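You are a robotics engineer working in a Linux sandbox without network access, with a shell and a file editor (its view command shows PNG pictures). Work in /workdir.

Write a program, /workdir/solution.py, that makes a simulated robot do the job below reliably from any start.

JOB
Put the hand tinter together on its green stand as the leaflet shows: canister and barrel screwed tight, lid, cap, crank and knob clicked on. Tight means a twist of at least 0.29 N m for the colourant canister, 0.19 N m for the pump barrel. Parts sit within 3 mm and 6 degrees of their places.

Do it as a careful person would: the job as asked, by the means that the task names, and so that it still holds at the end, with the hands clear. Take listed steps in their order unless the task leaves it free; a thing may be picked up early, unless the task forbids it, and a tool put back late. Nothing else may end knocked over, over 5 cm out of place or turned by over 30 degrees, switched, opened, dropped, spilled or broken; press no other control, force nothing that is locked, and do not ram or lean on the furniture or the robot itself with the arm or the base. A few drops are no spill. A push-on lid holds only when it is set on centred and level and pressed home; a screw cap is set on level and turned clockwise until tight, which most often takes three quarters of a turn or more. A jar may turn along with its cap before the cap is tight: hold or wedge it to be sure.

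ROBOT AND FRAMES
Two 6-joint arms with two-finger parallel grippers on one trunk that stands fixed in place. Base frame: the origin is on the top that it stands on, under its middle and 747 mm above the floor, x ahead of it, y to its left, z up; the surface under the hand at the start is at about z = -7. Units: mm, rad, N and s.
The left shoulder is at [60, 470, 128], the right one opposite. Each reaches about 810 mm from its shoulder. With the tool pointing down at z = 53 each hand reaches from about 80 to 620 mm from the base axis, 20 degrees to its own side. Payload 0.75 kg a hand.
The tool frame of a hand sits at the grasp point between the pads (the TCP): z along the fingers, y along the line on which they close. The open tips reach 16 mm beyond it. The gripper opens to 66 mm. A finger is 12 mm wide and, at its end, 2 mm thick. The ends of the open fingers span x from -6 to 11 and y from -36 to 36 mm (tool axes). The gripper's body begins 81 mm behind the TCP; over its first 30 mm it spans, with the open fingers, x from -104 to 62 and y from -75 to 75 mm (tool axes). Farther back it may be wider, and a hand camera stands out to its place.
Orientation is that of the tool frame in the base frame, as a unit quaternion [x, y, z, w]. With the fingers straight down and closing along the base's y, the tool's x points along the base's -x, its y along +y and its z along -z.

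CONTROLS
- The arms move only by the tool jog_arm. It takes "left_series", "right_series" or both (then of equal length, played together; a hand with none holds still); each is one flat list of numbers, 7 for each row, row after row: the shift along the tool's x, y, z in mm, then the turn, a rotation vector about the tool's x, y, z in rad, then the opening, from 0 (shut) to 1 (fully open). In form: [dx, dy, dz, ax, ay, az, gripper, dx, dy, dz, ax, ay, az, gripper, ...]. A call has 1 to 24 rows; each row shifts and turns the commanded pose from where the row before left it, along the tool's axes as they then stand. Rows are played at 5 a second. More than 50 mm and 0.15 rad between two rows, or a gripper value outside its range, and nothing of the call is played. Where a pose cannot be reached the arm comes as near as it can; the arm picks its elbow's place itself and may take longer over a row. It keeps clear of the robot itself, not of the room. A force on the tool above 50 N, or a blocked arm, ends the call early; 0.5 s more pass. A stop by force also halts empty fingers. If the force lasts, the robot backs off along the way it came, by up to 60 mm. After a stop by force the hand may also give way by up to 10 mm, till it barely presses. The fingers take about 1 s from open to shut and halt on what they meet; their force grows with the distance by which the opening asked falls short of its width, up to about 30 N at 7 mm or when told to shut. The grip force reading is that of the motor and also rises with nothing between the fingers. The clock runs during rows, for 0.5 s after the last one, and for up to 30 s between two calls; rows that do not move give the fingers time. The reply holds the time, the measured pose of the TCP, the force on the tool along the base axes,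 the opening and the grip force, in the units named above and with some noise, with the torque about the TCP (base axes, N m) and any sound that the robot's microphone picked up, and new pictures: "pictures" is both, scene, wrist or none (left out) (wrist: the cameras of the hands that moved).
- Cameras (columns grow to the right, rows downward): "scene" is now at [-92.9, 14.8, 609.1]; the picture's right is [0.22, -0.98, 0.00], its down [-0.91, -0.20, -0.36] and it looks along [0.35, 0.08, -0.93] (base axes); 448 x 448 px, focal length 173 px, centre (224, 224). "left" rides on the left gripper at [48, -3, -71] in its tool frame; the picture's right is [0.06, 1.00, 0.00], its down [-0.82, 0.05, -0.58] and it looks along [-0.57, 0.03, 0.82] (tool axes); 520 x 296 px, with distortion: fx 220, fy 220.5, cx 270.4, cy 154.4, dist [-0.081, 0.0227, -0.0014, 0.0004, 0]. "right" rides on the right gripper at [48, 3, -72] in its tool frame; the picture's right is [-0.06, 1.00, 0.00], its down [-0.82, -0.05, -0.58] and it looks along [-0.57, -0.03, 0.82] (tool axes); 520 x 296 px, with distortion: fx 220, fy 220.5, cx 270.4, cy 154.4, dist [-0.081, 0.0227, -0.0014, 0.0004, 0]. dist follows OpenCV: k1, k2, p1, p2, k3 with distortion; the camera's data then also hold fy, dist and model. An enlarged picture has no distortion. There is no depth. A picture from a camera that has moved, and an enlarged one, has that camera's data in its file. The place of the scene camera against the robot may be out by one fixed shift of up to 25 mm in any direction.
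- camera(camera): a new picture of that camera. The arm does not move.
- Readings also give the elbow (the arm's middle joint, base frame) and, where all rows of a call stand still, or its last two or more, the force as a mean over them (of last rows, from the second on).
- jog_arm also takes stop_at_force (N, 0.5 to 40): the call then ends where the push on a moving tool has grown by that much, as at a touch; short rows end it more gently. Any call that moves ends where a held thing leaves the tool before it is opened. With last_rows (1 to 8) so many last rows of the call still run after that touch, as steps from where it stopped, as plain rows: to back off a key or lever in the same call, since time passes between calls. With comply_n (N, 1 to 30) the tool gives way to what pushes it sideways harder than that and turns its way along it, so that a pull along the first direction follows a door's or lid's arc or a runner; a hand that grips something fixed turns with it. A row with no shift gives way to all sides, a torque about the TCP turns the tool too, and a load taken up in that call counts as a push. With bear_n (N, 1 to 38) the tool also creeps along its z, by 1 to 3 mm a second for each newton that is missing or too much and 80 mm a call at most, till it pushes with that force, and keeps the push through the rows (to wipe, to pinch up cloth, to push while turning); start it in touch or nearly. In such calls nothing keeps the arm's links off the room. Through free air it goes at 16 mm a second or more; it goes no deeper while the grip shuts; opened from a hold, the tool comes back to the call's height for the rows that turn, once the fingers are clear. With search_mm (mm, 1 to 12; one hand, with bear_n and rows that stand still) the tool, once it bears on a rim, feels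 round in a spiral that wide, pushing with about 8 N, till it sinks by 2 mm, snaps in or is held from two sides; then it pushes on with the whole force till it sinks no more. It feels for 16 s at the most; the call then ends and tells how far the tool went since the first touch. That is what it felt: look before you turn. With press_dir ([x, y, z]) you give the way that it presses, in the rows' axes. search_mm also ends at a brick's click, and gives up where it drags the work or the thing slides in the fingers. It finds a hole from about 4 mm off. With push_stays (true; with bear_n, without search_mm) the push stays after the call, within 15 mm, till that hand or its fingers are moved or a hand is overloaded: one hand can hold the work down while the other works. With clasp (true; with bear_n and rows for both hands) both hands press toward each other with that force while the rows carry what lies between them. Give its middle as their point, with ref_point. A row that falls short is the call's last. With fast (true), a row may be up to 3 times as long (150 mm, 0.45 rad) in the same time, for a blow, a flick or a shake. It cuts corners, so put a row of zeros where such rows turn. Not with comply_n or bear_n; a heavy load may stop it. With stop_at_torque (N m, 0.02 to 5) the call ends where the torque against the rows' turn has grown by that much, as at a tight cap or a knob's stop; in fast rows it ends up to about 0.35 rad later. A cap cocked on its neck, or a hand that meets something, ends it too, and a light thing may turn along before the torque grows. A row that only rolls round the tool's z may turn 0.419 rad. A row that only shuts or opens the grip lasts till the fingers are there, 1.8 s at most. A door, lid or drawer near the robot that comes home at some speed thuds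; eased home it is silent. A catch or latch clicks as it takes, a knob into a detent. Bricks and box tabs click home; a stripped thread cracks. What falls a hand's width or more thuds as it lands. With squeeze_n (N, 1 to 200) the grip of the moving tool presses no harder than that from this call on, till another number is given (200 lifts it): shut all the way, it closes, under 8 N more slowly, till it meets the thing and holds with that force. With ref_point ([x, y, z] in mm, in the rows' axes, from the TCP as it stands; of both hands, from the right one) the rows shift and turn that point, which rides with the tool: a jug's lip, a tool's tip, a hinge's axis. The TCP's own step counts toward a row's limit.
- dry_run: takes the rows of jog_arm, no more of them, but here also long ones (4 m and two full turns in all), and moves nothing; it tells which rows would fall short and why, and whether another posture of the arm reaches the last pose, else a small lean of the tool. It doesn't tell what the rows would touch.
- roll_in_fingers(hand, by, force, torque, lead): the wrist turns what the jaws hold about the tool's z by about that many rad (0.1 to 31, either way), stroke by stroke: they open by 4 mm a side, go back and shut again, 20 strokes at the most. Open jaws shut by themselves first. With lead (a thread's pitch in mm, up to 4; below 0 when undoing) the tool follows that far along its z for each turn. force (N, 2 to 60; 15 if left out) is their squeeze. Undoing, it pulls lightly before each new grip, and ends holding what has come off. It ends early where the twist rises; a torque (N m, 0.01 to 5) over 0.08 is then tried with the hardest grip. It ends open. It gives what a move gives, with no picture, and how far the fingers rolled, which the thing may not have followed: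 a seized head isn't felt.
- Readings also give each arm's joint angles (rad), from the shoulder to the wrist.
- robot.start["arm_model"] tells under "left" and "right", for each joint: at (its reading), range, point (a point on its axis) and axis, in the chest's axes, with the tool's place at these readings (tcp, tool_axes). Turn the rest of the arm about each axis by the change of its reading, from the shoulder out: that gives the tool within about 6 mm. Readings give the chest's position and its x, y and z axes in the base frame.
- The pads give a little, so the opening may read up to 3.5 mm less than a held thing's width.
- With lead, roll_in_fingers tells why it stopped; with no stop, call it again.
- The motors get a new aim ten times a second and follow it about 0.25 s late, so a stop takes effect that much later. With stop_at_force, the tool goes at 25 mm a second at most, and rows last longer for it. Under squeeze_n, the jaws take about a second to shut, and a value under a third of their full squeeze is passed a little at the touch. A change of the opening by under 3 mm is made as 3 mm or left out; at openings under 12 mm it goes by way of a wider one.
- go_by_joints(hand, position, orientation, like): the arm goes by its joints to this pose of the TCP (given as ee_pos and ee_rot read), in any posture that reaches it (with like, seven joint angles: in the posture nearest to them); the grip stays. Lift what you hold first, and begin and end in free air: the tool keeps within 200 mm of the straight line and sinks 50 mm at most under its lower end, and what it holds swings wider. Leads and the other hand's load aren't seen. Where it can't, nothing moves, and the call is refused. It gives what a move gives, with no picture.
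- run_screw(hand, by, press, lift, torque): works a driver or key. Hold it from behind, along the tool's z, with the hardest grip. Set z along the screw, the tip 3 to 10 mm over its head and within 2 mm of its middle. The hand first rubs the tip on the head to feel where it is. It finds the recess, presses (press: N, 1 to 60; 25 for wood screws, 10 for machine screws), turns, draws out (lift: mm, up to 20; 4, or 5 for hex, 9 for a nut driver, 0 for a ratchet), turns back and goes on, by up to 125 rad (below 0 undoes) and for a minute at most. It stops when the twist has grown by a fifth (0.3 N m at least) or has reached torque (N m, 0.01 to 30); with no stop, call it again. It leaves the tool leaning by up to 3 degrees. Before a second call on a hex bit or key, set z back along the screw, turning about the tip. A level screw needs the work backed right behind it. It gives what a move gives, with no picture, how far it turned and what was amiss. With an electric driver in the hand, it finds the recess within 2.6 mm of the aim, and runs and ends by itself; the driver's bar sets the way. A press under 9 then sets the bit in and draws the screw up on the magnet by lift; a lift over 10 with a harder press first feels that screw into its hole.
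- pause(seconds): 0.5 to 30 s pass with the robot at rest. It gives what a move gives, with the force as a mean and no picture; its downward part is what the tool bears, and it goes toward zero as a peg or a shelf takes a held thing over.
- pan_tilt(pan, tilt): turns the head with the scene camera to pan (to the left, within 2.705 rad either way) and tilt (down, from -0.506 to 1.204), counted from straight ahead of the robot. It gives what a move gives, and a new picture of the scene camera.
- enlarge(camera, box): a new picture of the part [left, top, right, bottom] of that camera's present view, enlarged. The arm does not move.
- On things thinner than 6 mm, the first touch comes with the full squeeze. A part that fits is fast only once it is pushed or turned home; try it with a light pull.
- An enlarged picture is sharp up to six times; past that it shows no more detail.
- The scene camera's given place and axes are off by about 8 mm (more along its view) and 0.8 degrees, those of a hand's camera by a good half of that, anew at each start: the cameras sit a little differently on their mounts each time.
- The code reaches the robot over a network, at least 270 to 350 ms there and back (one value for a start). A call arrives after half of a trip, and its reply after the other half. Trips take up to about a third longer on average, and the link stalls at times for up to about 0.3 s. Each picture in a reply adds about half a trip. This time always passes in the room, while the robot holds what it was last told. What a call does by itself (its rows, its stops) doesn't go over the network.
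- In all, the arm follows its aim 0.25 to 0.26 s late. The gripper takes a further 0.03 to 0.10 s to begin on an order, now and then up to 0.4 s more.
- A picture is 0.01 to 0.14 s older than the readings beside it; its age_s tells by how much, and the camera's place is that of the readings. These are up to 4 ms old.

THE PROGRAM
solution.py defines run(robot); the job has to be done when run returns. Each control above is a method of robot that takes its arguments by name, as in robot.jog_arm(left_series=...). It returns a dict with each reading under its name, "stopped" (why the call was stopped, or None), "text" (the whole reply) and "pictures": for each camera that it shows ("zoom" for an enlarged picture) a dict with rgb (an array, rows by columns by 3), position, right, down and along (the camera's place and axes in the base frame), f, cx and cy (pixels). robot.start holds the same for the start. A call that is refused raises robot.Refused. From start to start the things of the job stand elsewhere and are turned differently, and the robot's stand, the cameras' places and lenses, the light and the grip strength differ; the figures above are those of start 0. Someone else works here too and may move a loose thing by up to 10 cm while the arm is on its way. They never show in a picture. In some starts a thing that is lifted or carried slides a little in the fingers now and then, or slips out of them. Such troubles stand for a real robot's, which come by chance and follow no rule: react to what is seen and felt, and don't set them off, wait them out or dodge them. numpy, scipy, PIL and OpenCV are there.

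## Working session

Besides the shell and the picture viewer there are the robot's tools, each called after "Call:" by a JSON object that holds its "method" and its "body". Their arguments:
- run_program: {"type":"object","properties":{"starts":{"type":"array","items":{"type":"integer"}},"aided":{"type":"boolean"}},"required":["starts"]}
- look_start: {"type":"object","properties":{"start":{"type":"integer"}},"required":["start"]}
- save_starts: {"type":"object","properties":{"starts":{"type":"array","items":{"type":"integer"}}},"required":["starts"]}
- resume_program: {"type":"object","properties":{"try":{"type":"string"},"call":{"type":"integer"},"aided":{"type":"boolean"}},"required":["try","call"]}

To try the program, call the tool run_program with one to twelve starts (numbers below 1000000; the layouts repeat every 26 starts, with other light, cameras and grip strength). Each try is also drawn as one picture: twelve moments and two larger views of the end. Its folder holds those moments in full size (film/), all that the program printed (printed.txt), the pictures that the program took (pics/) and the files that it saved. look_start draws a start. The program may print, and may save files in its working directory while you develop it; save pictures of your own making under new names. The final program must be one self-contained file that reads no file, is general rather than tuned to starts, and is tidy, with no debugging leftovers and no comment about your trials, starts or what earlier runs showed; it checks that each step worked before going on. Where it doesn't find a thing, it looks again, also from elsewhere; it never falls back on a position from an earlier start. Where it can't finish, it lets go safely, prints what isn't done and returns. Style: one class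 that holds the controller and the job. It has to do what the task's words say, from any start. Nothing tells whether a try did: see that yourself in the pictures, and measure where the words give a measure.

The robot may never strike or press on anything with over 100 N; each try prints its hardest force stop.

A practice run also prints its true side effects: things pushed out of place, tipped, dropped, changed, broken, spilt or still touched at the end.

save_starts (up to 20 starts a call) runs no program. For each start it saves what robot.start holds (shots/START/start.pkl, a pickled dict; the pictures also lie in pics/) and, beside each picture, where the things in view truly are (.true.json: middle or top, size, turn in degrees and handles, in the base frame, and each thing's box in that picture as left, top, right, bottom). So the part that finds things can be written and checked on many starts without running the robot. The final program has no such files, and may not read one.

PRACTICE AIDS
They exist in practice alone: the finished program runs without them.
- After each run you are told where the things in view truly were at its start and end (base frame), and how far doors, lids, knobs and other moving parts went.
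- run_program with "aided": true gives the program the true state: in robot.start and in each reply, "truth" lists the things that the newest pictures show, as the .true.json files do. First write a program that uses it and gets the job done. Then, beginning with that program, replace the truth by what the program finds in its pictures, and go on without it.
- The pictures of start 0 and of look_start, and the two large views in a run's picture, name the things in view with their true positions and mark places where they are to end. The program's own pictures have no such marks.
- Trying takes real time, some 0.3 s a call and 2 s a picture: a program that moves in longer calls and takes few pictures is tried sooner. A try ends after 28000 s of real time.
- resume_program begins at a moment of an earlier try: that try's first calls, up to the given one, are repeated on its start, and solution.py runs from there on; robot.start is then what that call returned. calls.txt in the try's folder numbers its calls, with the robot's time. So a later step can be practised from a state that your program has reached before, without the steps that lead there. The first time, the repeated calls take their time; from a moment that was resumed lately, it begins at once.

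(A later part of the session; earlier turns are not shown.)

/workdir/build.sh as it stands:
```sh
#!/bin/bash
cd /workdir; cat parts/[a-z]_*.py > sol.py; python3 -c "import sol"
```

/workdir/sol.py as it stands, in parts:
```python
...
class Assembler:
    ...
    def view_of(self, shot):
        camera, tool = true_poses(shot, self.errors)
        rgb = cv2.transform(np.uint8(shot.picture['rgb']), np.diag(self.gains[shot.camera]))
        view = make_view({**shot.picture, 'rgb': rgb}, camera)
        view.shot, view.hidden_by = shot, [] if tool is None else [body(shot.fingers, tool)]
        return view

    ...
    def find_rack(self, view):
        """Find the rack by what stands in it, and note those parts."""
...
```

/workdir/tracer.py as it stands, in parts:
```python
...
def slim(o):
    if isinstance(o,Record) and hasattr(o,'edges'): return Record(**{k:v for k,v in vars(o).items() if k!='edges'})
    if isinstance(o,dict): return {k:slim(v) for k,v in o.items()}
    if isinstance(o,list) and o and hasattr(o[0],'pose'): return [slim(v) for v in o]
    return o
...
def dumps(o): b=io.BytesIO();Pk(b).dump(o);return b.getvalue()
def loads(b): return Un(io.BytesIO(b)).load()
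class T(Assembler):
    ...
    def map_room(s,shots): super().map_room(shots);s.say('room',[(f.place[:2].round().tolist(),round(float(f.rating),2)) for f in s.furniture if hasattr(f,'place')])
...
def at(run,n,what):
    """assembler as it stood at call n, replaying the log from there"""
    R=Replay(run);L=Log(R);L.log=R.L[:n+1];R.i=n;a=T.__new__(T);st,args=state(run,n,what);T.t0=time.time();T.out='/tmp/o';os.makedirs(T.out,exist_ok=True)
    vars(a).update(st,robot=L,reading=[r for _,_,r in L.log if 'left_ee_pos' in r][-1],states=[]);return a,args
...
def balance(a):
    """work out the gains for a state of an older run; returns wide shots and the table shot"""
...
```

```bash
cd /workdir && cat parts/b_models.py parts/c_vision.py
```

```text
# ---------------------------------------------------------------- the things

# The stand's frame: on the table under the middle of the top plate, x toward the pump.
CANISTER_X, PUMP_X, DECK = -40.0, 45.0, 70.0
STAND = [box('green', (-90, 90), (-50, 60), (0, 6), 1.2), box('green', (-69.5, -5), (-20, 30), (3, 61), 1.5),
         box('green', (-85, 85), (-40, 40), (58, DECK), 1.5),
         turned('brass', (9, DECK), (9, 89.6), (8, 90.6), x=CANISTER_X),
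         turned('brass', (9, DECK), (9, 80.5), (8, 81.5), x=PUMP_X)]
LEAFLET = [solid('white', [(x, y, z) for x, z in ((0, 0), (193, 0), (135, 265)) for y in (-210, 210)])]
RACK = [box('wood', (-90, 90), (-20, 20), (0, 20), 1)]
RACK_PLACES = {'paddle': shift(-65, 0, 4), 'plunger': shift(0, 0, 4)}
POLE = [turned('black', (56, -10), (56, 60)), turned('black', (40, 60), (40, 125)),
        solid('black', corners_of([turned('black', (22, 100), (22, 110)), turned('black', (18, 490), (18, 500), x=-120)]))]
POLE_GUARD = [solid('', corners_of([turned('', (45, 110), (45, 120)), turned('', (45, 520), (90, 660), x=-120)]))]
WALL = [box('', (0, 500), (-1500, 1500), (-100, 1200))]
ARM_PLATE = [box('slate', (-215, 106), (-106, 106), (-3, 0))]
ARM_FOOT = [box('black', (-215, 45), (-106, 106), (-12, 0)), box('black', (-200, 0), (-55, 55), (0, 70)),
            turned('black', (102, 0), (102, 22), (78, 30)), turned('black', (78, 0), (78, 80), (62, 160))]

SHAPES = {
    'seal': [turned('black', (18, 0), (19, 1), (19, 7), (18, 8))],
    'canister': [turned('grey', (27, 0), (28, 1), (28, 35.5)), turned('clear', (28, 35.5), (28, 105))],
    'paddle': [turned('white', (4.5, 0), (6, 1.5), (6, 103)), turned('steel', (4, 103), (4, 112), (3, 113)),
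               box('white', (-21, 21), (-1.5, 1.5), (27, 44)), box('white', (-21, 21), (-1.5, 1.5), (51.5, 68.5))],
    'lid': [turned('red', (23, 0), (24.5, 1.5), (24.5, 7)), turned('red', (28, 7), (29, 8), (29, 16), (28, 17))],
    'crank': [turned('black', (11, 0), (11, 15), (9.5, 16.5)), box('black', (0, 39), (-5, 5), (0.5, 5.5)),
              turned('black', (3.5, 5.5), (6, 12), (6, 24), (4, 27), x=35)],
    'valve': [turned('brass', (3.5, 0), (5, 1.5), (5, 13)), turned('brass', (8, 13), (8, 22.5), (6.5, 24))],
    'barrel': [turned('grey', (17, 0), (18, 1), (18, 30)), turned('clear', (15, 30), (15, 95))],
    'plunger': [turned('white', (10.5, 0), (11.5, 1), (11.5, 14)), turned('steel', (6, 14), (6, 96)),
                turned('steel', (4, 96), (4, 105), (3, 106))],
    'cap': [turned('blue', (10, 0), (11.5, 1.5), (11.5, 7)), turned('blue', (16, 7), (17, 8), (17, 16.3), (16, 17.3))],
    'collar': [turned('yellow', (11, 0), (12, 1), (12, 13), (11, 14))],
    'knob': [turned('red', (9, 0), (10, 1), (10, 12)), turned('red', (10, 12), (15, 15), (15, 23), (11, 26))],
}


def resting(solids, tilt, roll=0, spin=0):
    """The pose in which solids, turned by so many degrees, touch the ground."""
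    pose = turn(Y, tilt * DEG) @ turn(X, roll * DEG) @ turn(Z, spin * DEG)
    return shift(0, 0, -apply(pose, corners_of(solids))[:, 2].min()) @ pose


def kind_of(solids, colour, patch, usual, *attitudes, step=12, sweep=180):
    """What to look for: a patch of colour so many mm wide round a key point, the share of the
    outline that usually shows as an edge, and the ways in which the thing can rest."""
    is_round = np.ptp(corners_of(solids), axis=0)[:2].std() < 0.1
    rests = [resting(solids, *np.atleast_1d(a)) for a in attitudes]
    return Record(solids=solids, colour=colour, patch=patch, usual=usual, is_round=is_round,
                  key=middle_of([s for s in solids if s.colour == colour]),
                  rests=[turn(Z, yaw * DEG) @ rest for rest in rests
                         for yaw in ([0] if is_round and abs(rest[2, 2]) > 0.99 else range(-sweep, sweep, step))])


def resting_as(kind, rests):
    return Record(**{**vars(kind), 'rests': rests})


def rack_with(*names):
    return kind_of(RACK + [s for name in names for s in moved(RACKED[name].solids, RACK_PLACES[name])],
                   'white', 25, 0.62, 0, step=4)


STAND_KIND = kind_of(STAND, 'green', 80, 0.9, 0, step=6)
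LEAFLET_KIND = kind_of(LEAFLET, 'white', 250, 0.8, 0, step=4, sweep=60)
RACKED = {'paddle': kind_of(SHAPES['paddle'], 'white', 30, 0.7, 0, step=8, sweep=90),
          'plunger': kind_of([turned('white', (1, 0), (11, 16), (11, 16.2)), *SHAPES['plunger'][1:]], 'white', 18, 0.6, 0)}
RACK_KINDS = {names: rack_with(*names) for names in (('paddle', 'plunger'), ('plunger',), ('paddle',))}
KINDS = {
    'seal': kind_of(SHAPES['seal'], 'black', 30, 0.95, 0, 90),
    'canister': kind_of(SHAPES['canister'], 'grey', 45, 0.6, 0, 90, 180, step=8),
    'paddle': kind_of(SHAPES['paddle'], 'white', 35, 0.7, 0, (90, 0, 78), (90, 0, 102), step=8),
    'lid': kind_of(SHAPES['lid'], 'red', 50, 0.8, 0, 90, 180),
    'crank': kind_of(SHAPES['crank'], 'black', 30, 0.87, 0, (8, 90), (8, -90)),
    'valve': kind_of(SHAPES['valve'], 'brass', 17, 0.9, 0, 90, 180, step=20),
    'barrel': kind_of(SHAPES['barrel'], 'grey', 32, 0.62, 0, 92.6, 180, step=8),
    'plunger': kind_of(SHAPES['plunger'], 'white', 20, 0.7, 0, 93.8, step=5),
    'cap': kind_of(SHAPES['cap'], 'blue', 30, 0.8, 0, 49, 90, 180, step=20),
    'collar': kind_of(SHAPES['collar'], 'yellow', 23, 0.9, 0, 90, step=20),
    'knob': kind_of(SHAPES['knob'], 'red', 28, 0.85, 0, 70, 90, 180, step=20),
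}


def step_of(name, x, on, entry, caught, rest, home, torque=0.0, tips=0.0, snaps=False, firmly=0):
    """A step of the leaflet. The part goes at x, on the things named. By the height of its foot: it may
    touch them from entry on, can be let go once it is caught, and comes to rest. Then it is screwed
    home with a torque, or, if it snaps or sticks, pressed home with the fingertips so far apart,
    and at least so firmly."""
    return Record(name=name, x=x, on=on.split(), entry=entry, caught=caught, rest=rest, home=home,
                  torque=torque, tips=tips, snaps=snaps, firmly=firmly, height=corners_of(SHAPES[name])[:, 2].max())


STEPS = [
    step_of('seal', CANISTER_X, 'stand', 91, 84, 70, 70, tips=26),
    step_of('canister', CANISTER_X, 'stand seal', 91, 88.3, 84, 78, torque=0.29),
    step_of('paddle', CANISTER_X, 'stand canister', 183, 100, 94, 94),
    step_of('lid', CANISTER_X, 'stand canister', 207, 181, 178, 177, tips=30, snaps=True),
    step_of('crank', CANISTER_X, 'lid', 207, 201.5, 198, 197, tips=11, snaps=True),
    step_of('valve', PUMP_X, 'stand', 82, 78, 71, 71, tips=5),
    step_of('barrel', PUMP_X, 'stand', 95, 78.7, 76, 70, torque=0.19),
    step_of('plunger', PUMP_X, 'stand barrel', 165, 163.2, 98, 98, tips=22),
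    step_of('cap', PUMP_X, 'stand barrel', 204, 163.6, 159.5, 158.5, tips=22, snaps=True),
    step_of('collar', PUMP_X, 'lid cap', 204, 187, 176, 176, tips=17),
    step_of('knob', PUMP_X, 'lid cap collar', 204, 198.5, 195, 194, tips=5, snaps=True, firmly=33),
]
SOFT, STIFF = {'seal'}, {'plunger'}


def misplacements(step):
    """Poses in which a part may be left leaning or cocked on its place."""
    if step.height < 50:
        cases = [(4, step.caught + 2), *product((22, 45), (step.entry - 5, step.caught - 3))]
    else:
        cases = [(2.5, step.rest), (3, step.caught - 10), (3, step.caught), (8, step.caught), (14, step.caught - 3)]
    return [turn(Z, way) @ shift(2.5 * (step.height < 50), 0, foot) @ turn(Y, lean * DEG) @ turn(Z, -way)
            for lean, foot in cases for way in np.arange(0, 360, 24 if lean * step.height > 1200 else 45) * DEG]

# ---------------------------------------------------------------- pictures

def given_pose(picture):
    """The camera's pose as the robot states it."""
    u, _, v = np.linalg.svd(np.array([picture[k] for k in ('right', 'down', 'along')]).T)
    return frame(u @ v, picture['position'])


def make_view(picture, pose):
    rgb, tones = picture['rgb'], 16 * np.sqrt(np.arange(256, dtype=np.float32) + 4)
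    return Record(rgb=rgb, tone=cv2.LUT(np.uint8(rgb), tones), pose=pose, maps={},
                  f=picture['f'], centre=np.array([picture['cx'], picture['cy']]) - 0.5,
                  size=np.array(rgb.shape[1::-1]), hidden_by=[])


def stitch(pictures):
    """One picture from overlapping enlargements of the same view."""
    f = max(p['f'] for p in pictures)
    corners = np.array([(np.array([(0, 0), p['rgb'].shape[1::-1]]) - (p['cx'], p['cy'])) * f / p['f'] for p in pictures])
    low = corners[:, 0].min(0)
    size = np.int32(corners[:, 1].max(0) - low).tolist()
    fade = np.outer(*(np.hanning(n) + 1e-3 for n in pictures[0]['rgb'].shape[:2]))
    warps = [np.c_[np.eye(2) * f / p['f'], corner - low + (f / p['f'] - 1) / 2]
             for p, corner in zip(pictures, corners[:, 0])]

    def blend(layers):
        return sum(cv2.warpAffine(np.float32(layer * fade), warp, size) for layer, warp in zip(layers, warps))
    total = blend(np.ones(len(warps))) + 1e-12
    rgb = np.dstack([np.uint8(blend(p['rgb'][..., channel] for p in pictures) / total) for channel in range(3)])
    return {**pictures[0], 'rgb': rgb, 'f': f, 'cx': -low[0], 'cy': -low[1]}


def project(view, points):
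    p = apply(inv(view.pose), points)
    return p[..., :2] / np.maximum(p[..., 2:], 1.0) * view.f + view.centre


def rays_of(view, pixels):
    return unit(np.c_[(pixels - view.centre) / view.f, np.ones(len(pixels))] @ view.pose[:3, :3].T)


def pixels_per_mm(view, point):
    return view.f / max(apply(inv(view.pose), point)[2], 20.0)


def in_picture(view, pixels, margin=3):
    return np.all((pixels > margin) & (pixels < view.size - 1 - margin), axis=-1)


def outline(view, thing, others, step=4.0):
    """Points of a body's outline that show in a view, with outward normals."""
    eye, bodies = view.pose[:3, 3], [*map(opaque, (thing, *others)), *view.hidden_by]
    points, normals, total = [np.zeros((0, 3))], [np.zeros((0, 2))], 0
    for s in thing.solids:
        flat = project(view, apply(thing.pose, s.corners))
        ring = cv2.convexHull(flat.astype(np.float32), returnPoints=False)[:, 0]
        side = flat[np.roll(ring, -1)] - flat[ring]
        ends = np.r_[0, np.cumsum(norm(side, axis=1))]
        at = np.arange(step / 2, ends[-1], max(step, ends[-1] / 400))
        i = np.searchsorted(ends, at) - 1
        share = ((at - ends[i]) / (ends[i + 1] - ends[i]))[:, None]
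        p = s.corners[ring[i]] * (1 - share) + s.corners[np.roll(ring, -1)[i]] * share
        n = unit(side[i, ::-1] * [1, -1])
        world = apply(thing.pose, p)
        pixels, far = project(view, world), norm(world - eye, axis=1)
        beyond = rays_of(view, pixels + 2 * n)
        depth, colour = cast(bodies[:1], eye, beyond, skip=s)
        own = (colour != s.colour) & (depth > far - 1.5)
        total += own.sum()
        own &= in_picture(view, pixels)
        for way in (beyond, rays_of(view, pixels - 2 * n)):
            depth, colour = cast(bodies[1:], eye, way[own])
            own[own] = (colour != s.colour) & (depth > far[own] - 1.5)
        points.append(p[own])
        normals.append(n[own])
    points = np.vstack(points)
    return Record(points=points, normals=np.vstack(normals), shown=len(points) / max(total, 1))


def find_edges(view, pixels, normals, reach):
    """Along each normal: the offset to the likeliest edge, and its strength."""
    step = 0.5 if reach < 8 else 1.0
    offsets = np.arange(-reach - 3, reach + 3.01, step)
    profile = 0
    for aside in (-1.5, 0, 1.5):
        p = (pixels + aside * normals[:, ::-1] * [1, -1])[:, None] + normals[:, None] * offsets[:, None]
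        profile = profile + cv2.remap(view.tone, p.astype(np.float32), None, cv2.INTER_LINEAR,
                                      borderMode=cv2.BORDER_REPLICATE) / 3
    slope = norm(gaussian_filter1d(profile, 1 / step, axis=1, order=1), axis=2) / step
    inner, at = slope[:, 1:-1], offsets[1:-1]
    peaks = (inner > slope[:, :-2]) & (inner >= slope[:, 2:]) & (abs(at) <= reach)
    merit = peaks * np.sqrt(inner) * np.exp(-0.5 * (at / reach) ** 2)
    best = merit.argmax(1)
    a, b, c = (slope[np.arange(len(best)), best + k] for k in range(3))
    return at[best] + step * (a - c) / (2 * np.minimum(a - 2 * b + c, -1e-6)), b * peaks.any(1)


def nudged(pose, pivot, change):
    """A pose, shifted and turned about a point by six numbers in world axes."""
    return shift(*pivot) @ twist(change) @ shift(*-pivot) @ pose


def refine(view, thing, others, spread, reach):
    """Fit a body's outline to the edges in a view.

    spread is how far each of the six freedoms may be off, reach how far (mm) the edges may be
    from where the present pose puts them. A seventh freedom takes up how blur swells an outline.
    The fit's support is the share of its outline that lies on edges; in all_round, every direction
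    of the outline counts alike, so that the ends of a long thing weigh as much as its sides.
    """
    pivot, change, pose = apply(thing.pose, middle_of(thing.solids)), np.zeros(7), thing.pose
    scale = pixels_per_mm(view, pivot)
    prior = np.diag(1 / np.square([*spread, max(0.12, 0.3 / scale)]))
    for share in (1, 0.7, 0.45, 0.25, 0.12, 0):
        seen = outline(view, body(thing.solids, pose), others)
        if len(seen.points) < 8:
            return Record(solids=thing.solids, pose=thing.pose, support=0.0, all_round=0.0, shown=0.0)
        normals, width = seen.normals, max(2.5, 0.5 * scale, share * reach * scale)
        pixels = project(view, apply(pose, seen.points))
        offset, strength = find_edges(view, pixels, normals, width)
        seen.targets = pixels + offset[:, None] * normals
        for _ in range(3):
            world = apply(pose, seen.points)
            pixels = project(view, world)
            error = ((seen.targets - pixels) * normals).sum(1) - change[6] * scale
            by_shift = np.stack([((project(view, world + 0.01 * a) - pixels) * normals).sum(1) for a in (X, Y, Z)], 1) / 0.01
            rate = np.c_[by_shift, np.cross(world - pivot - change[:3], by_shift), np.full(len(world), scale)]
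            seen.weight = np.minimum(strength / 6, 1) / (1 + (error / (0.3 * width)) ** 2) ** 2
            weight = seen.weight * min(1, (10 + 30 * share) / len(world)) / (0.25 * width) ** 2
            change = change + np.linalg.solve(prior + rate.T @ (rate * weight[:, None]),
                                              rate.T @ (error * weight) - prior @ change)
            pose = nudged(thing.pose, pivot, change[:6])
    agree = np.clip(strength / 3 - 0.4, 0, 1) * np.exp(-(error / (0.45 * width)) ** 2)
    crowd = 2 + np.exp(12 * (normals @ normals.T - 1)).sum(1)
    return Record(solids=thing.solids, pose=pose, support=agree.mean(), all_round=np.average(agree, weights=1 / crowd),
                  shown=seen.shown, edges=Record(f=view.f, centre=view.centre, **vars(seen)))
```

```bash
cd /workdir && cat tracer.py smoke.py wrapper.py py; nproc; free -g
```

```text
import sys,pickle,time,os,traceback,glob
sys.path.insert(0,'/workdir')
import sol
from sol import *
from vis import draw,NAMES
np.set_printoptions(precision=1,suppress=True,linewidth=220)
class Log:
    def __init__(s,robot):
        s.r=robot;s.log=[('start',{},s.pack(robot.start))];s.Refused=robot.Refused;s.start=robot.start;s.truth={}
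    def pack(s,r): return {**r,'pictures':{k:{**p,'rgb':cv2.imencode('.png',p['rgb'],[cv2.IMWRITE_PNG_COMPRESSION,1])[1]} for k,p in r.get('pictures',{}).items()}}
    def __getattr__(s,n):
        def f(**k):
            try: r=getattr(s.r,n)(**k)
            except s.Refused as e: s.log.append((n,k,{'refused':str(e)}));raise
            s.log.append((n,k,s.pack(r)))
            for t in r.get('truth',[]): s.truth[t['name']]=t
            heard=[l for l in r['text'].split('\n') if l.startswith('heard') or ('short' in l and (n!='dry_run' or 'body' in l)) or 'first touch' in l]
            if r['stopped'] or heard:
                h='right' if 'right_series' in k else 'left'
                print('      #%d'%(len(s.log)-1),(r['stopped'] or '').split('): ')[-1].split(';')[0][:60],*[x[:150] for x in heard],'F',r.get(h+'_wrist_force'),'Tz',r.get(h+'_wrist_torque',[0])[-1],'w',r.get(h+'_width'),{a:b for a,b in k.items() if a in('bear_n',)} or '')
            return r
        return f
class End(BaseException): pass
class Replay:
    class Refused(Exception): pass
    def __init__(s,run,upto=10**9):
        s.L=pickle.load(open(glob.glob(f'/workdir/runs/{run}/log.pkl')[0],'rb'));s.i=0;s.start=s.un(s.L[0][2]);s.upto=upto
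    def un(s,r): return {**r,'pictures':{k:{**p,'rgb':cv2.imdecode(p['rgb'],1)} for k,p in r.get('pictures',{}).items()}}
    def __getattr__(s,n):
        def f(**k):
            s.i+=1
            if s.i>=min(len(s.L),s.upto) or s.L[s.i][0]!=n: raise End((s.i,n))
            if 'refused' in s.L[s.i][2]: raise s.Refused(s.L[s.i][2]['refused'])
            return s.un(s.L[s.i][2])
        return f
def six(T): e=untwist(T);return '%s %s'%(e[:3],e[3:]/DEG)
def slim(o):
    if isinstance(o,Record) and hasattr(o,'edges'): return Record(**{k:v for k,v in vars(o).items() if k!='edges'})
    if isinstance(o,dict): return {k:slim(v) for k,v in o.items()}
    if isinstance(o,list) and o and hasattr(o[0],'pose'): return [slim(v) for v in o]
    return o
KNOWN={**{id(v):k for k,v in SHAPES.items()},id(STAND):'STAND',id(RACK):'RACK',id(LEAFLET):'LEAFLET',id(POLE):'POLE',id(ARM_FOOT):'ARM_FOOT'}
class Pk(pickle.Pickler):
    def persistent_id(s,o): return KNOWN.get(id(o))
class Un(pickle.Unpickler):
    def persistent_load(s,k): return SHAPES.get(k) or getattr(sol,k)
import io
def dumps(o): b=io.BytesIO();Pk(b).dump(o);return b.getvalue()
def loads(b): return Un(io.BytesIO(b)).load()
class T(Assembler):
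    out='.';tight=False;gains=dict.fromkeys(('scene',*SIDES),np.ones(3))
    def __init__(s,r): super().__init__(r);s.states=[]
    def n(s): return len(s.robot.log)-1
    def keep(s,what,*a): s.states.append((s.n(),what,a,dumps({k:slim(v) for k,v in vars(s).items() if k not in('robot','states','reading','troubles')})))
    def say(s,*a): print('%4d t%.0f'%(s.n(),s.reading['time']),*a,flush=True)
    def pic(s,tag,view,things):
        im=draw(view,things,1,others=False);cv2.putText(im,'%d %s'%(s.n(),tag),(3,14),0,.5,(0,0,255));cv2.imwrite('%s/v%04d_%s.jpg'%(s.out,s.n(),tag),im)
    def calibrate(s,side,*a):
        r=super().calibrate(side,*a);e=s.errors[SLOTS[side]];s.say('cal',side,len(a[1]),e[:6]/DEG,e[6:9],'stand',s.errors[30:33],round(s.errors[33]/DEG,1));return r
    def survey(s,view,names):
        if not names: return
        s.keep('survey',list(names));super().survey(view,names);s.say('survey',view.shot.camera,{n:round(float(s.loose[n].rating),2) if n in s.loose else None for n in names})
        s.pic('survey',view,list(s.loose.values())+s.rack)
    def look_over(s,side,name,r):
        s.keep('look_over',side,name,r);old=s.loose[name].place;super().look_over(side,name,r);f=s.loose.get(name)
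        s.say('  look',name,*(['r%.2f'%f.rating,'moved',f.place-old,'tilt %.0f'%np.degrees(np.arccos(min(1,f.pose[2,2]))),'sunk %.1f'%s.sunk(name,f.pose)] if f else ['LOST']));s.pic('look',s.v,list(s.loose.values()))
    def look_at(s,*a): T.v=super().look_at(*a);return T.v
    def plan(s,step,fav=None,aside=0.):
        s.keep('plan',step.name);t=time.time();p=super().plan(step,fav,aside)
        if p.score==-np.inf: s.say("  plan NONE",aside or "")
        elif not p.direct or p.score<-15 or time.time()-t>2: s.say("  plan",aside or "",p.side,'direct' if p.direct else 'via %s z%.1f'%(p.goal[:2,3],p.goal[2,2]),'%.1f %.1fs'%(p.score,time.time()-t))
        return p
    def take(s,p):
        try: super().take(p)
        finally: s.say('  take',p.side,'score %.1f slant %.0f site %.0f'%(p.score,np.degrees(np.arccos(-p.grasp[2,2].clip(-1,1))),apply(p.grasp,[3.5,0,12])[2]),'w',s.reading[p.side+'_width'],p.tool[:3,3])
    def check_load(s,side,view):
        s.keep('check_load',side);l=s.hands[side].load;old=l.pose;f=None
        try: f=super().check_load(side,view)
        finally:
            c=apply(inv(old),[3.5,0,11]);s.say('  load',f and 'r%.2f sh%.2f'%(f.rating,f.shown),apply(l.pose,c)-[3.5,0,11],untwist(l.pose@inv(old))[3:]/DEG);s.pic('load',view,[body(l.solids,s.tool(side)@l.pose)])
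    def check_base(s,step,view,others):
        f=super().check_base(step,view,others);s.say('  base s%.2f sh%.2f'%(f.support,f.shown),s.bias)
    def lower(s,side,pose,e,rocks=0):
        n=s.n();r=super().lower(side,pose,e,rocks);p=inv(s.on_stand(0,0))@s.tool(side)@s.hands[side].load.pose;s.say('  lower',s.n()-n,p[:3,3],'ok' if r<e or e<-999 else 'HIGH','F',s.reading[side+'_wrist_force']);return r
    def drive(s,step,c):
        n=s.n();r=super().drive(step,c);s.say('  drive %.1f'%(r-s.on_stand(0,0)[2,3]),' '.join('%d:%.0f/%.0f'%(k['bear_n'],x['left_ee_pos'][2],x['left_wrist_force'][2]) for _,k,x in s.robot.log[n+1:] if 'bear_n' in k));return r
    def take_aim(s,side,p,t,free):
        n=s.n();m=lambda:(t-apply(s.tool(side),p));a=m();super().take_aim(side,p,t,free);s.say('  settle',s.n()-n,a,m())
    def inspect(s,step,h):
        s.keep('inspect',step.name,h);F=[];b=sol.best_of
        def spy(x): F.append(b(x));return F[-1]
        sol.best_of=spy
        try: r=super().inspect(step,h)
        finally: sol.best_of=b
        f=s.loose.get(step.name,F[0]);t=s.robot.truth.get(NAMES[step.name])
        s.say('  inspect',bool(r),'r%.2f s%.2f sh%.2f'%(f.rating,getattr(f,'support',-1),getattr(f,'shown',-1)),six(inv(s.on_stand(step.x,h[0]))@f.pose),t and 'T %s yaw%.0f tilt%d foot%.0f'%(apply(inv(s.on_stand(step.x,0)),t['centre'])[:2].round(),(t['yaw']-s.errors[33]/DEG+180)%360-180,t['tilt'],t['foot_top_z'][0]-s.table.height) or '');s.pic('inspect',s.v,[f]);return r
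    troubles=(Mishap,)
    def fit_part(s,step):
        s.say('STEP',step.name,'%.0fs'%(time.time()-T.t0));s.keep('step',step.name)
        try: return super().fit_part(step)
        except (Mishap,s.robot.Refused): raise
        except Exception: print('BUG',traceback.format_exc()[-700:]);raise
    def map_room(s,shots): super().map_room(shots);s.say('room',[(f.place[:2].round().tolist(),round(float(f.rating),2)) for f in s.furniture if hasattr(f,'place')])
    def search(s,name): s.say('search',name);s.keep('search',name);return super().search(name)
    def route(s,side,end):
        t=time.time()
        try: return super().route(side,end)
        except Mishap: s.keep('route',side,end);raise
        finally:
            if time.time()-t>1.5: s.say('  slow route %.1f'%(time.time()-t))
    def screw(s,step):
        s.keep('screw',step.name);T.rolls=[]
        try: return super().screw(step)
        finally: s.say('  screw sum %.1f'%sum(r[0] for r in T.rolls),'n%d'%len(T.rolls),' '.join('%.1f/%.2f'%r for r in T.rolls[-4:]))
    def roll(s,a,*b,**k):
        q=s.joints('left')[5];r=super().roll(a,*b,**k)
        if a>0 and s.hands['left'].opening==0: T.rolls.append((s.joints('left')[5]-q,s.reading['left_wrist_torque'][2]))
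        return r
def state(run,n,what=None):
    S=pickle.load(open(glob.glob(f'/workdir/runs/{run}/states.pkl')[0],'rb'));x=[x for x in S if x[0]==n and what in(None,x[1])][0];return loads(x[3]),x[2]
def go(robot,resume=None,attempts=6):
    sol.ATTEMPTS=attempts
    L=Log(robot);T.t0=time.time();out=sys.stdout;sys.stdout=open('trace.txt','w')
    if resume:
        rd=robot.start if 'left_ee_pos' in robot.start else L.pause(seconds=.5)
        def off(rc):
            r=[r for _,_,r in Replay(rc[0]).L[:rc[1]+1] if 'left_ee_pos' in r][-1];return norm(np.subtract(r['left_ee_pos'],rd['left_ee_pos']))+abs(r['time']-rd['time'])/10
        resume=min(resume,key=off);print('RESUME',resume,round(off(resume),1))
        a=T.__new__(T);st,args=state(*resume,'step');vars(a).update(st,robot=L,reading=rd,states=[])
        T.get_ready=lambda s:None;sol.STEPS[:]=[x for x in STEPS if x.name not in a.mounted]
    else: a=T(L)
    try: a.run();a.say('END',a.to_do(),'%.0fs'%(time.time()-T.t0),'cpu %.0f'%time.process_time(),'mem %d'%(__import__('resource').getrusage(0).ru_maxrss/1000))
    except Exception: traceback.print_exc(file=sys.stdout);print('CRASH',file=out)
    finally: sys.stdout.close();sys.stdout=out;print('todo',len(a.to_do()));pickle.dump(L.log,open('log.pkl','wb'));pickle.dump(a.states,open('states.pkl','wb'))
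def at(run,n,what):
    """assembler as it stood at call n, replaying the log from there"""
    R=Replay(run);L=Log(R);L.log=R.L[:n+1];R.i=n;a=T.__new__(T);st,args=state(run,n,what);T.t0=time.time();T.out='/tmp/o';os.makedirs(T.out,exist_ok=True)
    vars(a).update(st,robot=L,reading=[r for _,_,r in L.log if 'left_ee_pos' in r][-1],states=[]);return a,args
def lastview(a,n=None):
    _,k,r=a.robot.r.L[n or a.n()];return a.view_of(a.shot_of(k['camera'],a.robot.r.un(r)['pictures']['zoom']))
def balance(a):
    """work out the gains for a state of an older run; returns wide shots and the table shot"""
    R=a.robot.r;keep=a.reading;wide=[];sh={'scene':[],'left':[],'right':[]}
    for m,k,r in R.L[:75]:
        if 'left_ee_pos' in r: a.reading=r
        if m=='dry_run': break
        if m=='pan_tilt': wide.append(a.shot_of('scene',R.un(r)['pictures']['scene']))
        if m=='enlarge': sh[k['camera']].append(a.shot_of(k['camera'],R.un(r)['pictures']['zoom']))
    a.reading=keep;shot=a.shot_of('scene',stitch([s.picture for s in sh['scene'][:6]]));a.gains=dict.fromkeys(sh,gains_for(paper_colour(wide),PAPER))
    for h in SIDES: a.gains[h]=a.gains[h]*gains_for(a.table_colour(sh[h]),a.table_colour([shot]))
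    return wide,shot
# replay a logged run step by step through the present code; reports only crashes
from tracer import *
import io,contextlib
run=sys.argv[1]
S=pickle.load(open(f'runs/{run}/states.pkl','rb'))
def attempt(tag,f,a):
    b=io.StringIO();n=a.n()
    try:
        with contextlib.redirect_stdout(b): f()
        r='done'
    except End: r='diverged'
    except Mishap as e: r='mishap %s'%e
    print(tag,n,'->',a.n(),r,end=' | ',flush=True)
if len(sys.argv)<3:
    a=T(Log(Replay(run)));T.t0=0;T.out='/tmp/o';os.makedirs(T.out,exist_ok=True);attempt('ready',a.get_ready,a)
for n,what,args,_ in S:
    if what=='step':
        a,_=at(run,n,'step');attempt(args[0],lambda:a.fit_part([s for s in STEPS if s.name==args[0]][0]),a)
import sys; sys.path.insert(0,'/workdir')
import tracer
def run(robot): tracer.go(robot)
#!/bin/bash
cd /workdir; PYTHONPATH=/workdir:$PYTHONPATH exec python3 "$@"
2
               total        used        free      shared  buff/cache   available
Mem:               3           0           2           0           1           3
Swap:              0           0           0
```

```bash
cd /workdir && ./build.sh && time ./py smoke.py 053_start25 x; echo; time ./py smoke.py 057_start106
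```

```text
seal 56 -> 95 mishap it slipped out of the fingers | seal 98 -> 142 done | canister 142 -> 221 done | paddle 221 -> 278 done | lid 278 -> 333 done | crank 333 -> 384 done | valve 384 -> 427 done | barrel 427 -> 598 done | plunger 598 -> 652 done | cap 652 -> 714 done | collar 714 -> 765 done | knob 765 -> 818 done | 
ready 0 -> 68 done | seal 68 -> 111 done | canister 111 -> 187 done | paddle 187 -> 241 done | lid 241 -> 300 done | crank 300 -> 410 done | valve 410 -> 446 done | barrel 446 -> 664 done | plunger 664 -> 716 done | cap 716 -> 782 done | collar 782 -> 833 done | knob 833 -> 917 done | 
real	0m55.006s
user	1m4.795s
sys	0m0.685s

real	2m46.630s
user	3m14.227s
sys	0m1.054s
```

```bash
cd /workdir && cat > t28.py <<'E'
# cache of first surveys
from tracer import *
from multiprocessing import Pool
T.say=T.pic=T.keep=lambda *a:None
def one(run):
    try: S=pickle.load(open(f'runs/{run}/states.pkl','rb'));n=[x[0] for x in S if x[1]=='survey'][0];a,_=at(run,n,'survey')
    except Exception: return None
    tr={t['name']:t for _,_,r in a.robot.r.L[:n] for t in r.get('truth',[])}
    if not tr or run=='051_start81': return None
    wide,shot=balance(a);a.rack=[];a.loose={};a.map_room(wide);a.find_rack(a.view_of(shot))
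    st={k:slim(v) for k,v in vars(a).items() if k not in('robot','states','troubles')};st['reading']={k:v for k,v in st['reading'].items() if k!='pictures'}
    open(f'/tmp/sv/{run}.pkl','wb').write(dumps((st,shot,tr)))
def load(f):
    st,shot,tr=loads(open(f,'rb').read());a=T.__new__(T);vars(a).update(st);return a,a.view_of(shot),tr
if __name__=='__main__':
    os.makedirs('/tmp/sv',exist_ok=True)
    runs=[os.path.basename(r) for p in sys.argv[1:] for r in sorted(glob.glob('runs/'+p))]
    Pool(2).map(one,runs,1)
E
ls runs | awk -F_ '{print $1}' | uniq -c | tail -12; df -h /tmp /workdir; time ./py t28.py '049*' '050*' '051*' '053*' '054*' '057*'; ls /tmp/sv | wc -l; du -sh /tmp/sv
```

```text
      1 046
      6 047
     12 048
     12 049
     12 050
     12 051
     12 052
      7 053
     12 054
      8 055
      5 056
     12 057
Filesystem      Size  Used Avail Use% Mounted on
/dev/vda        252G   12G   70G  15% /
/dev/vda        252G   12G   70G  15% /
66
203M	/tmp/sv
real	4m40.100s
user	9m3.163s
sys	0m2.076s
```

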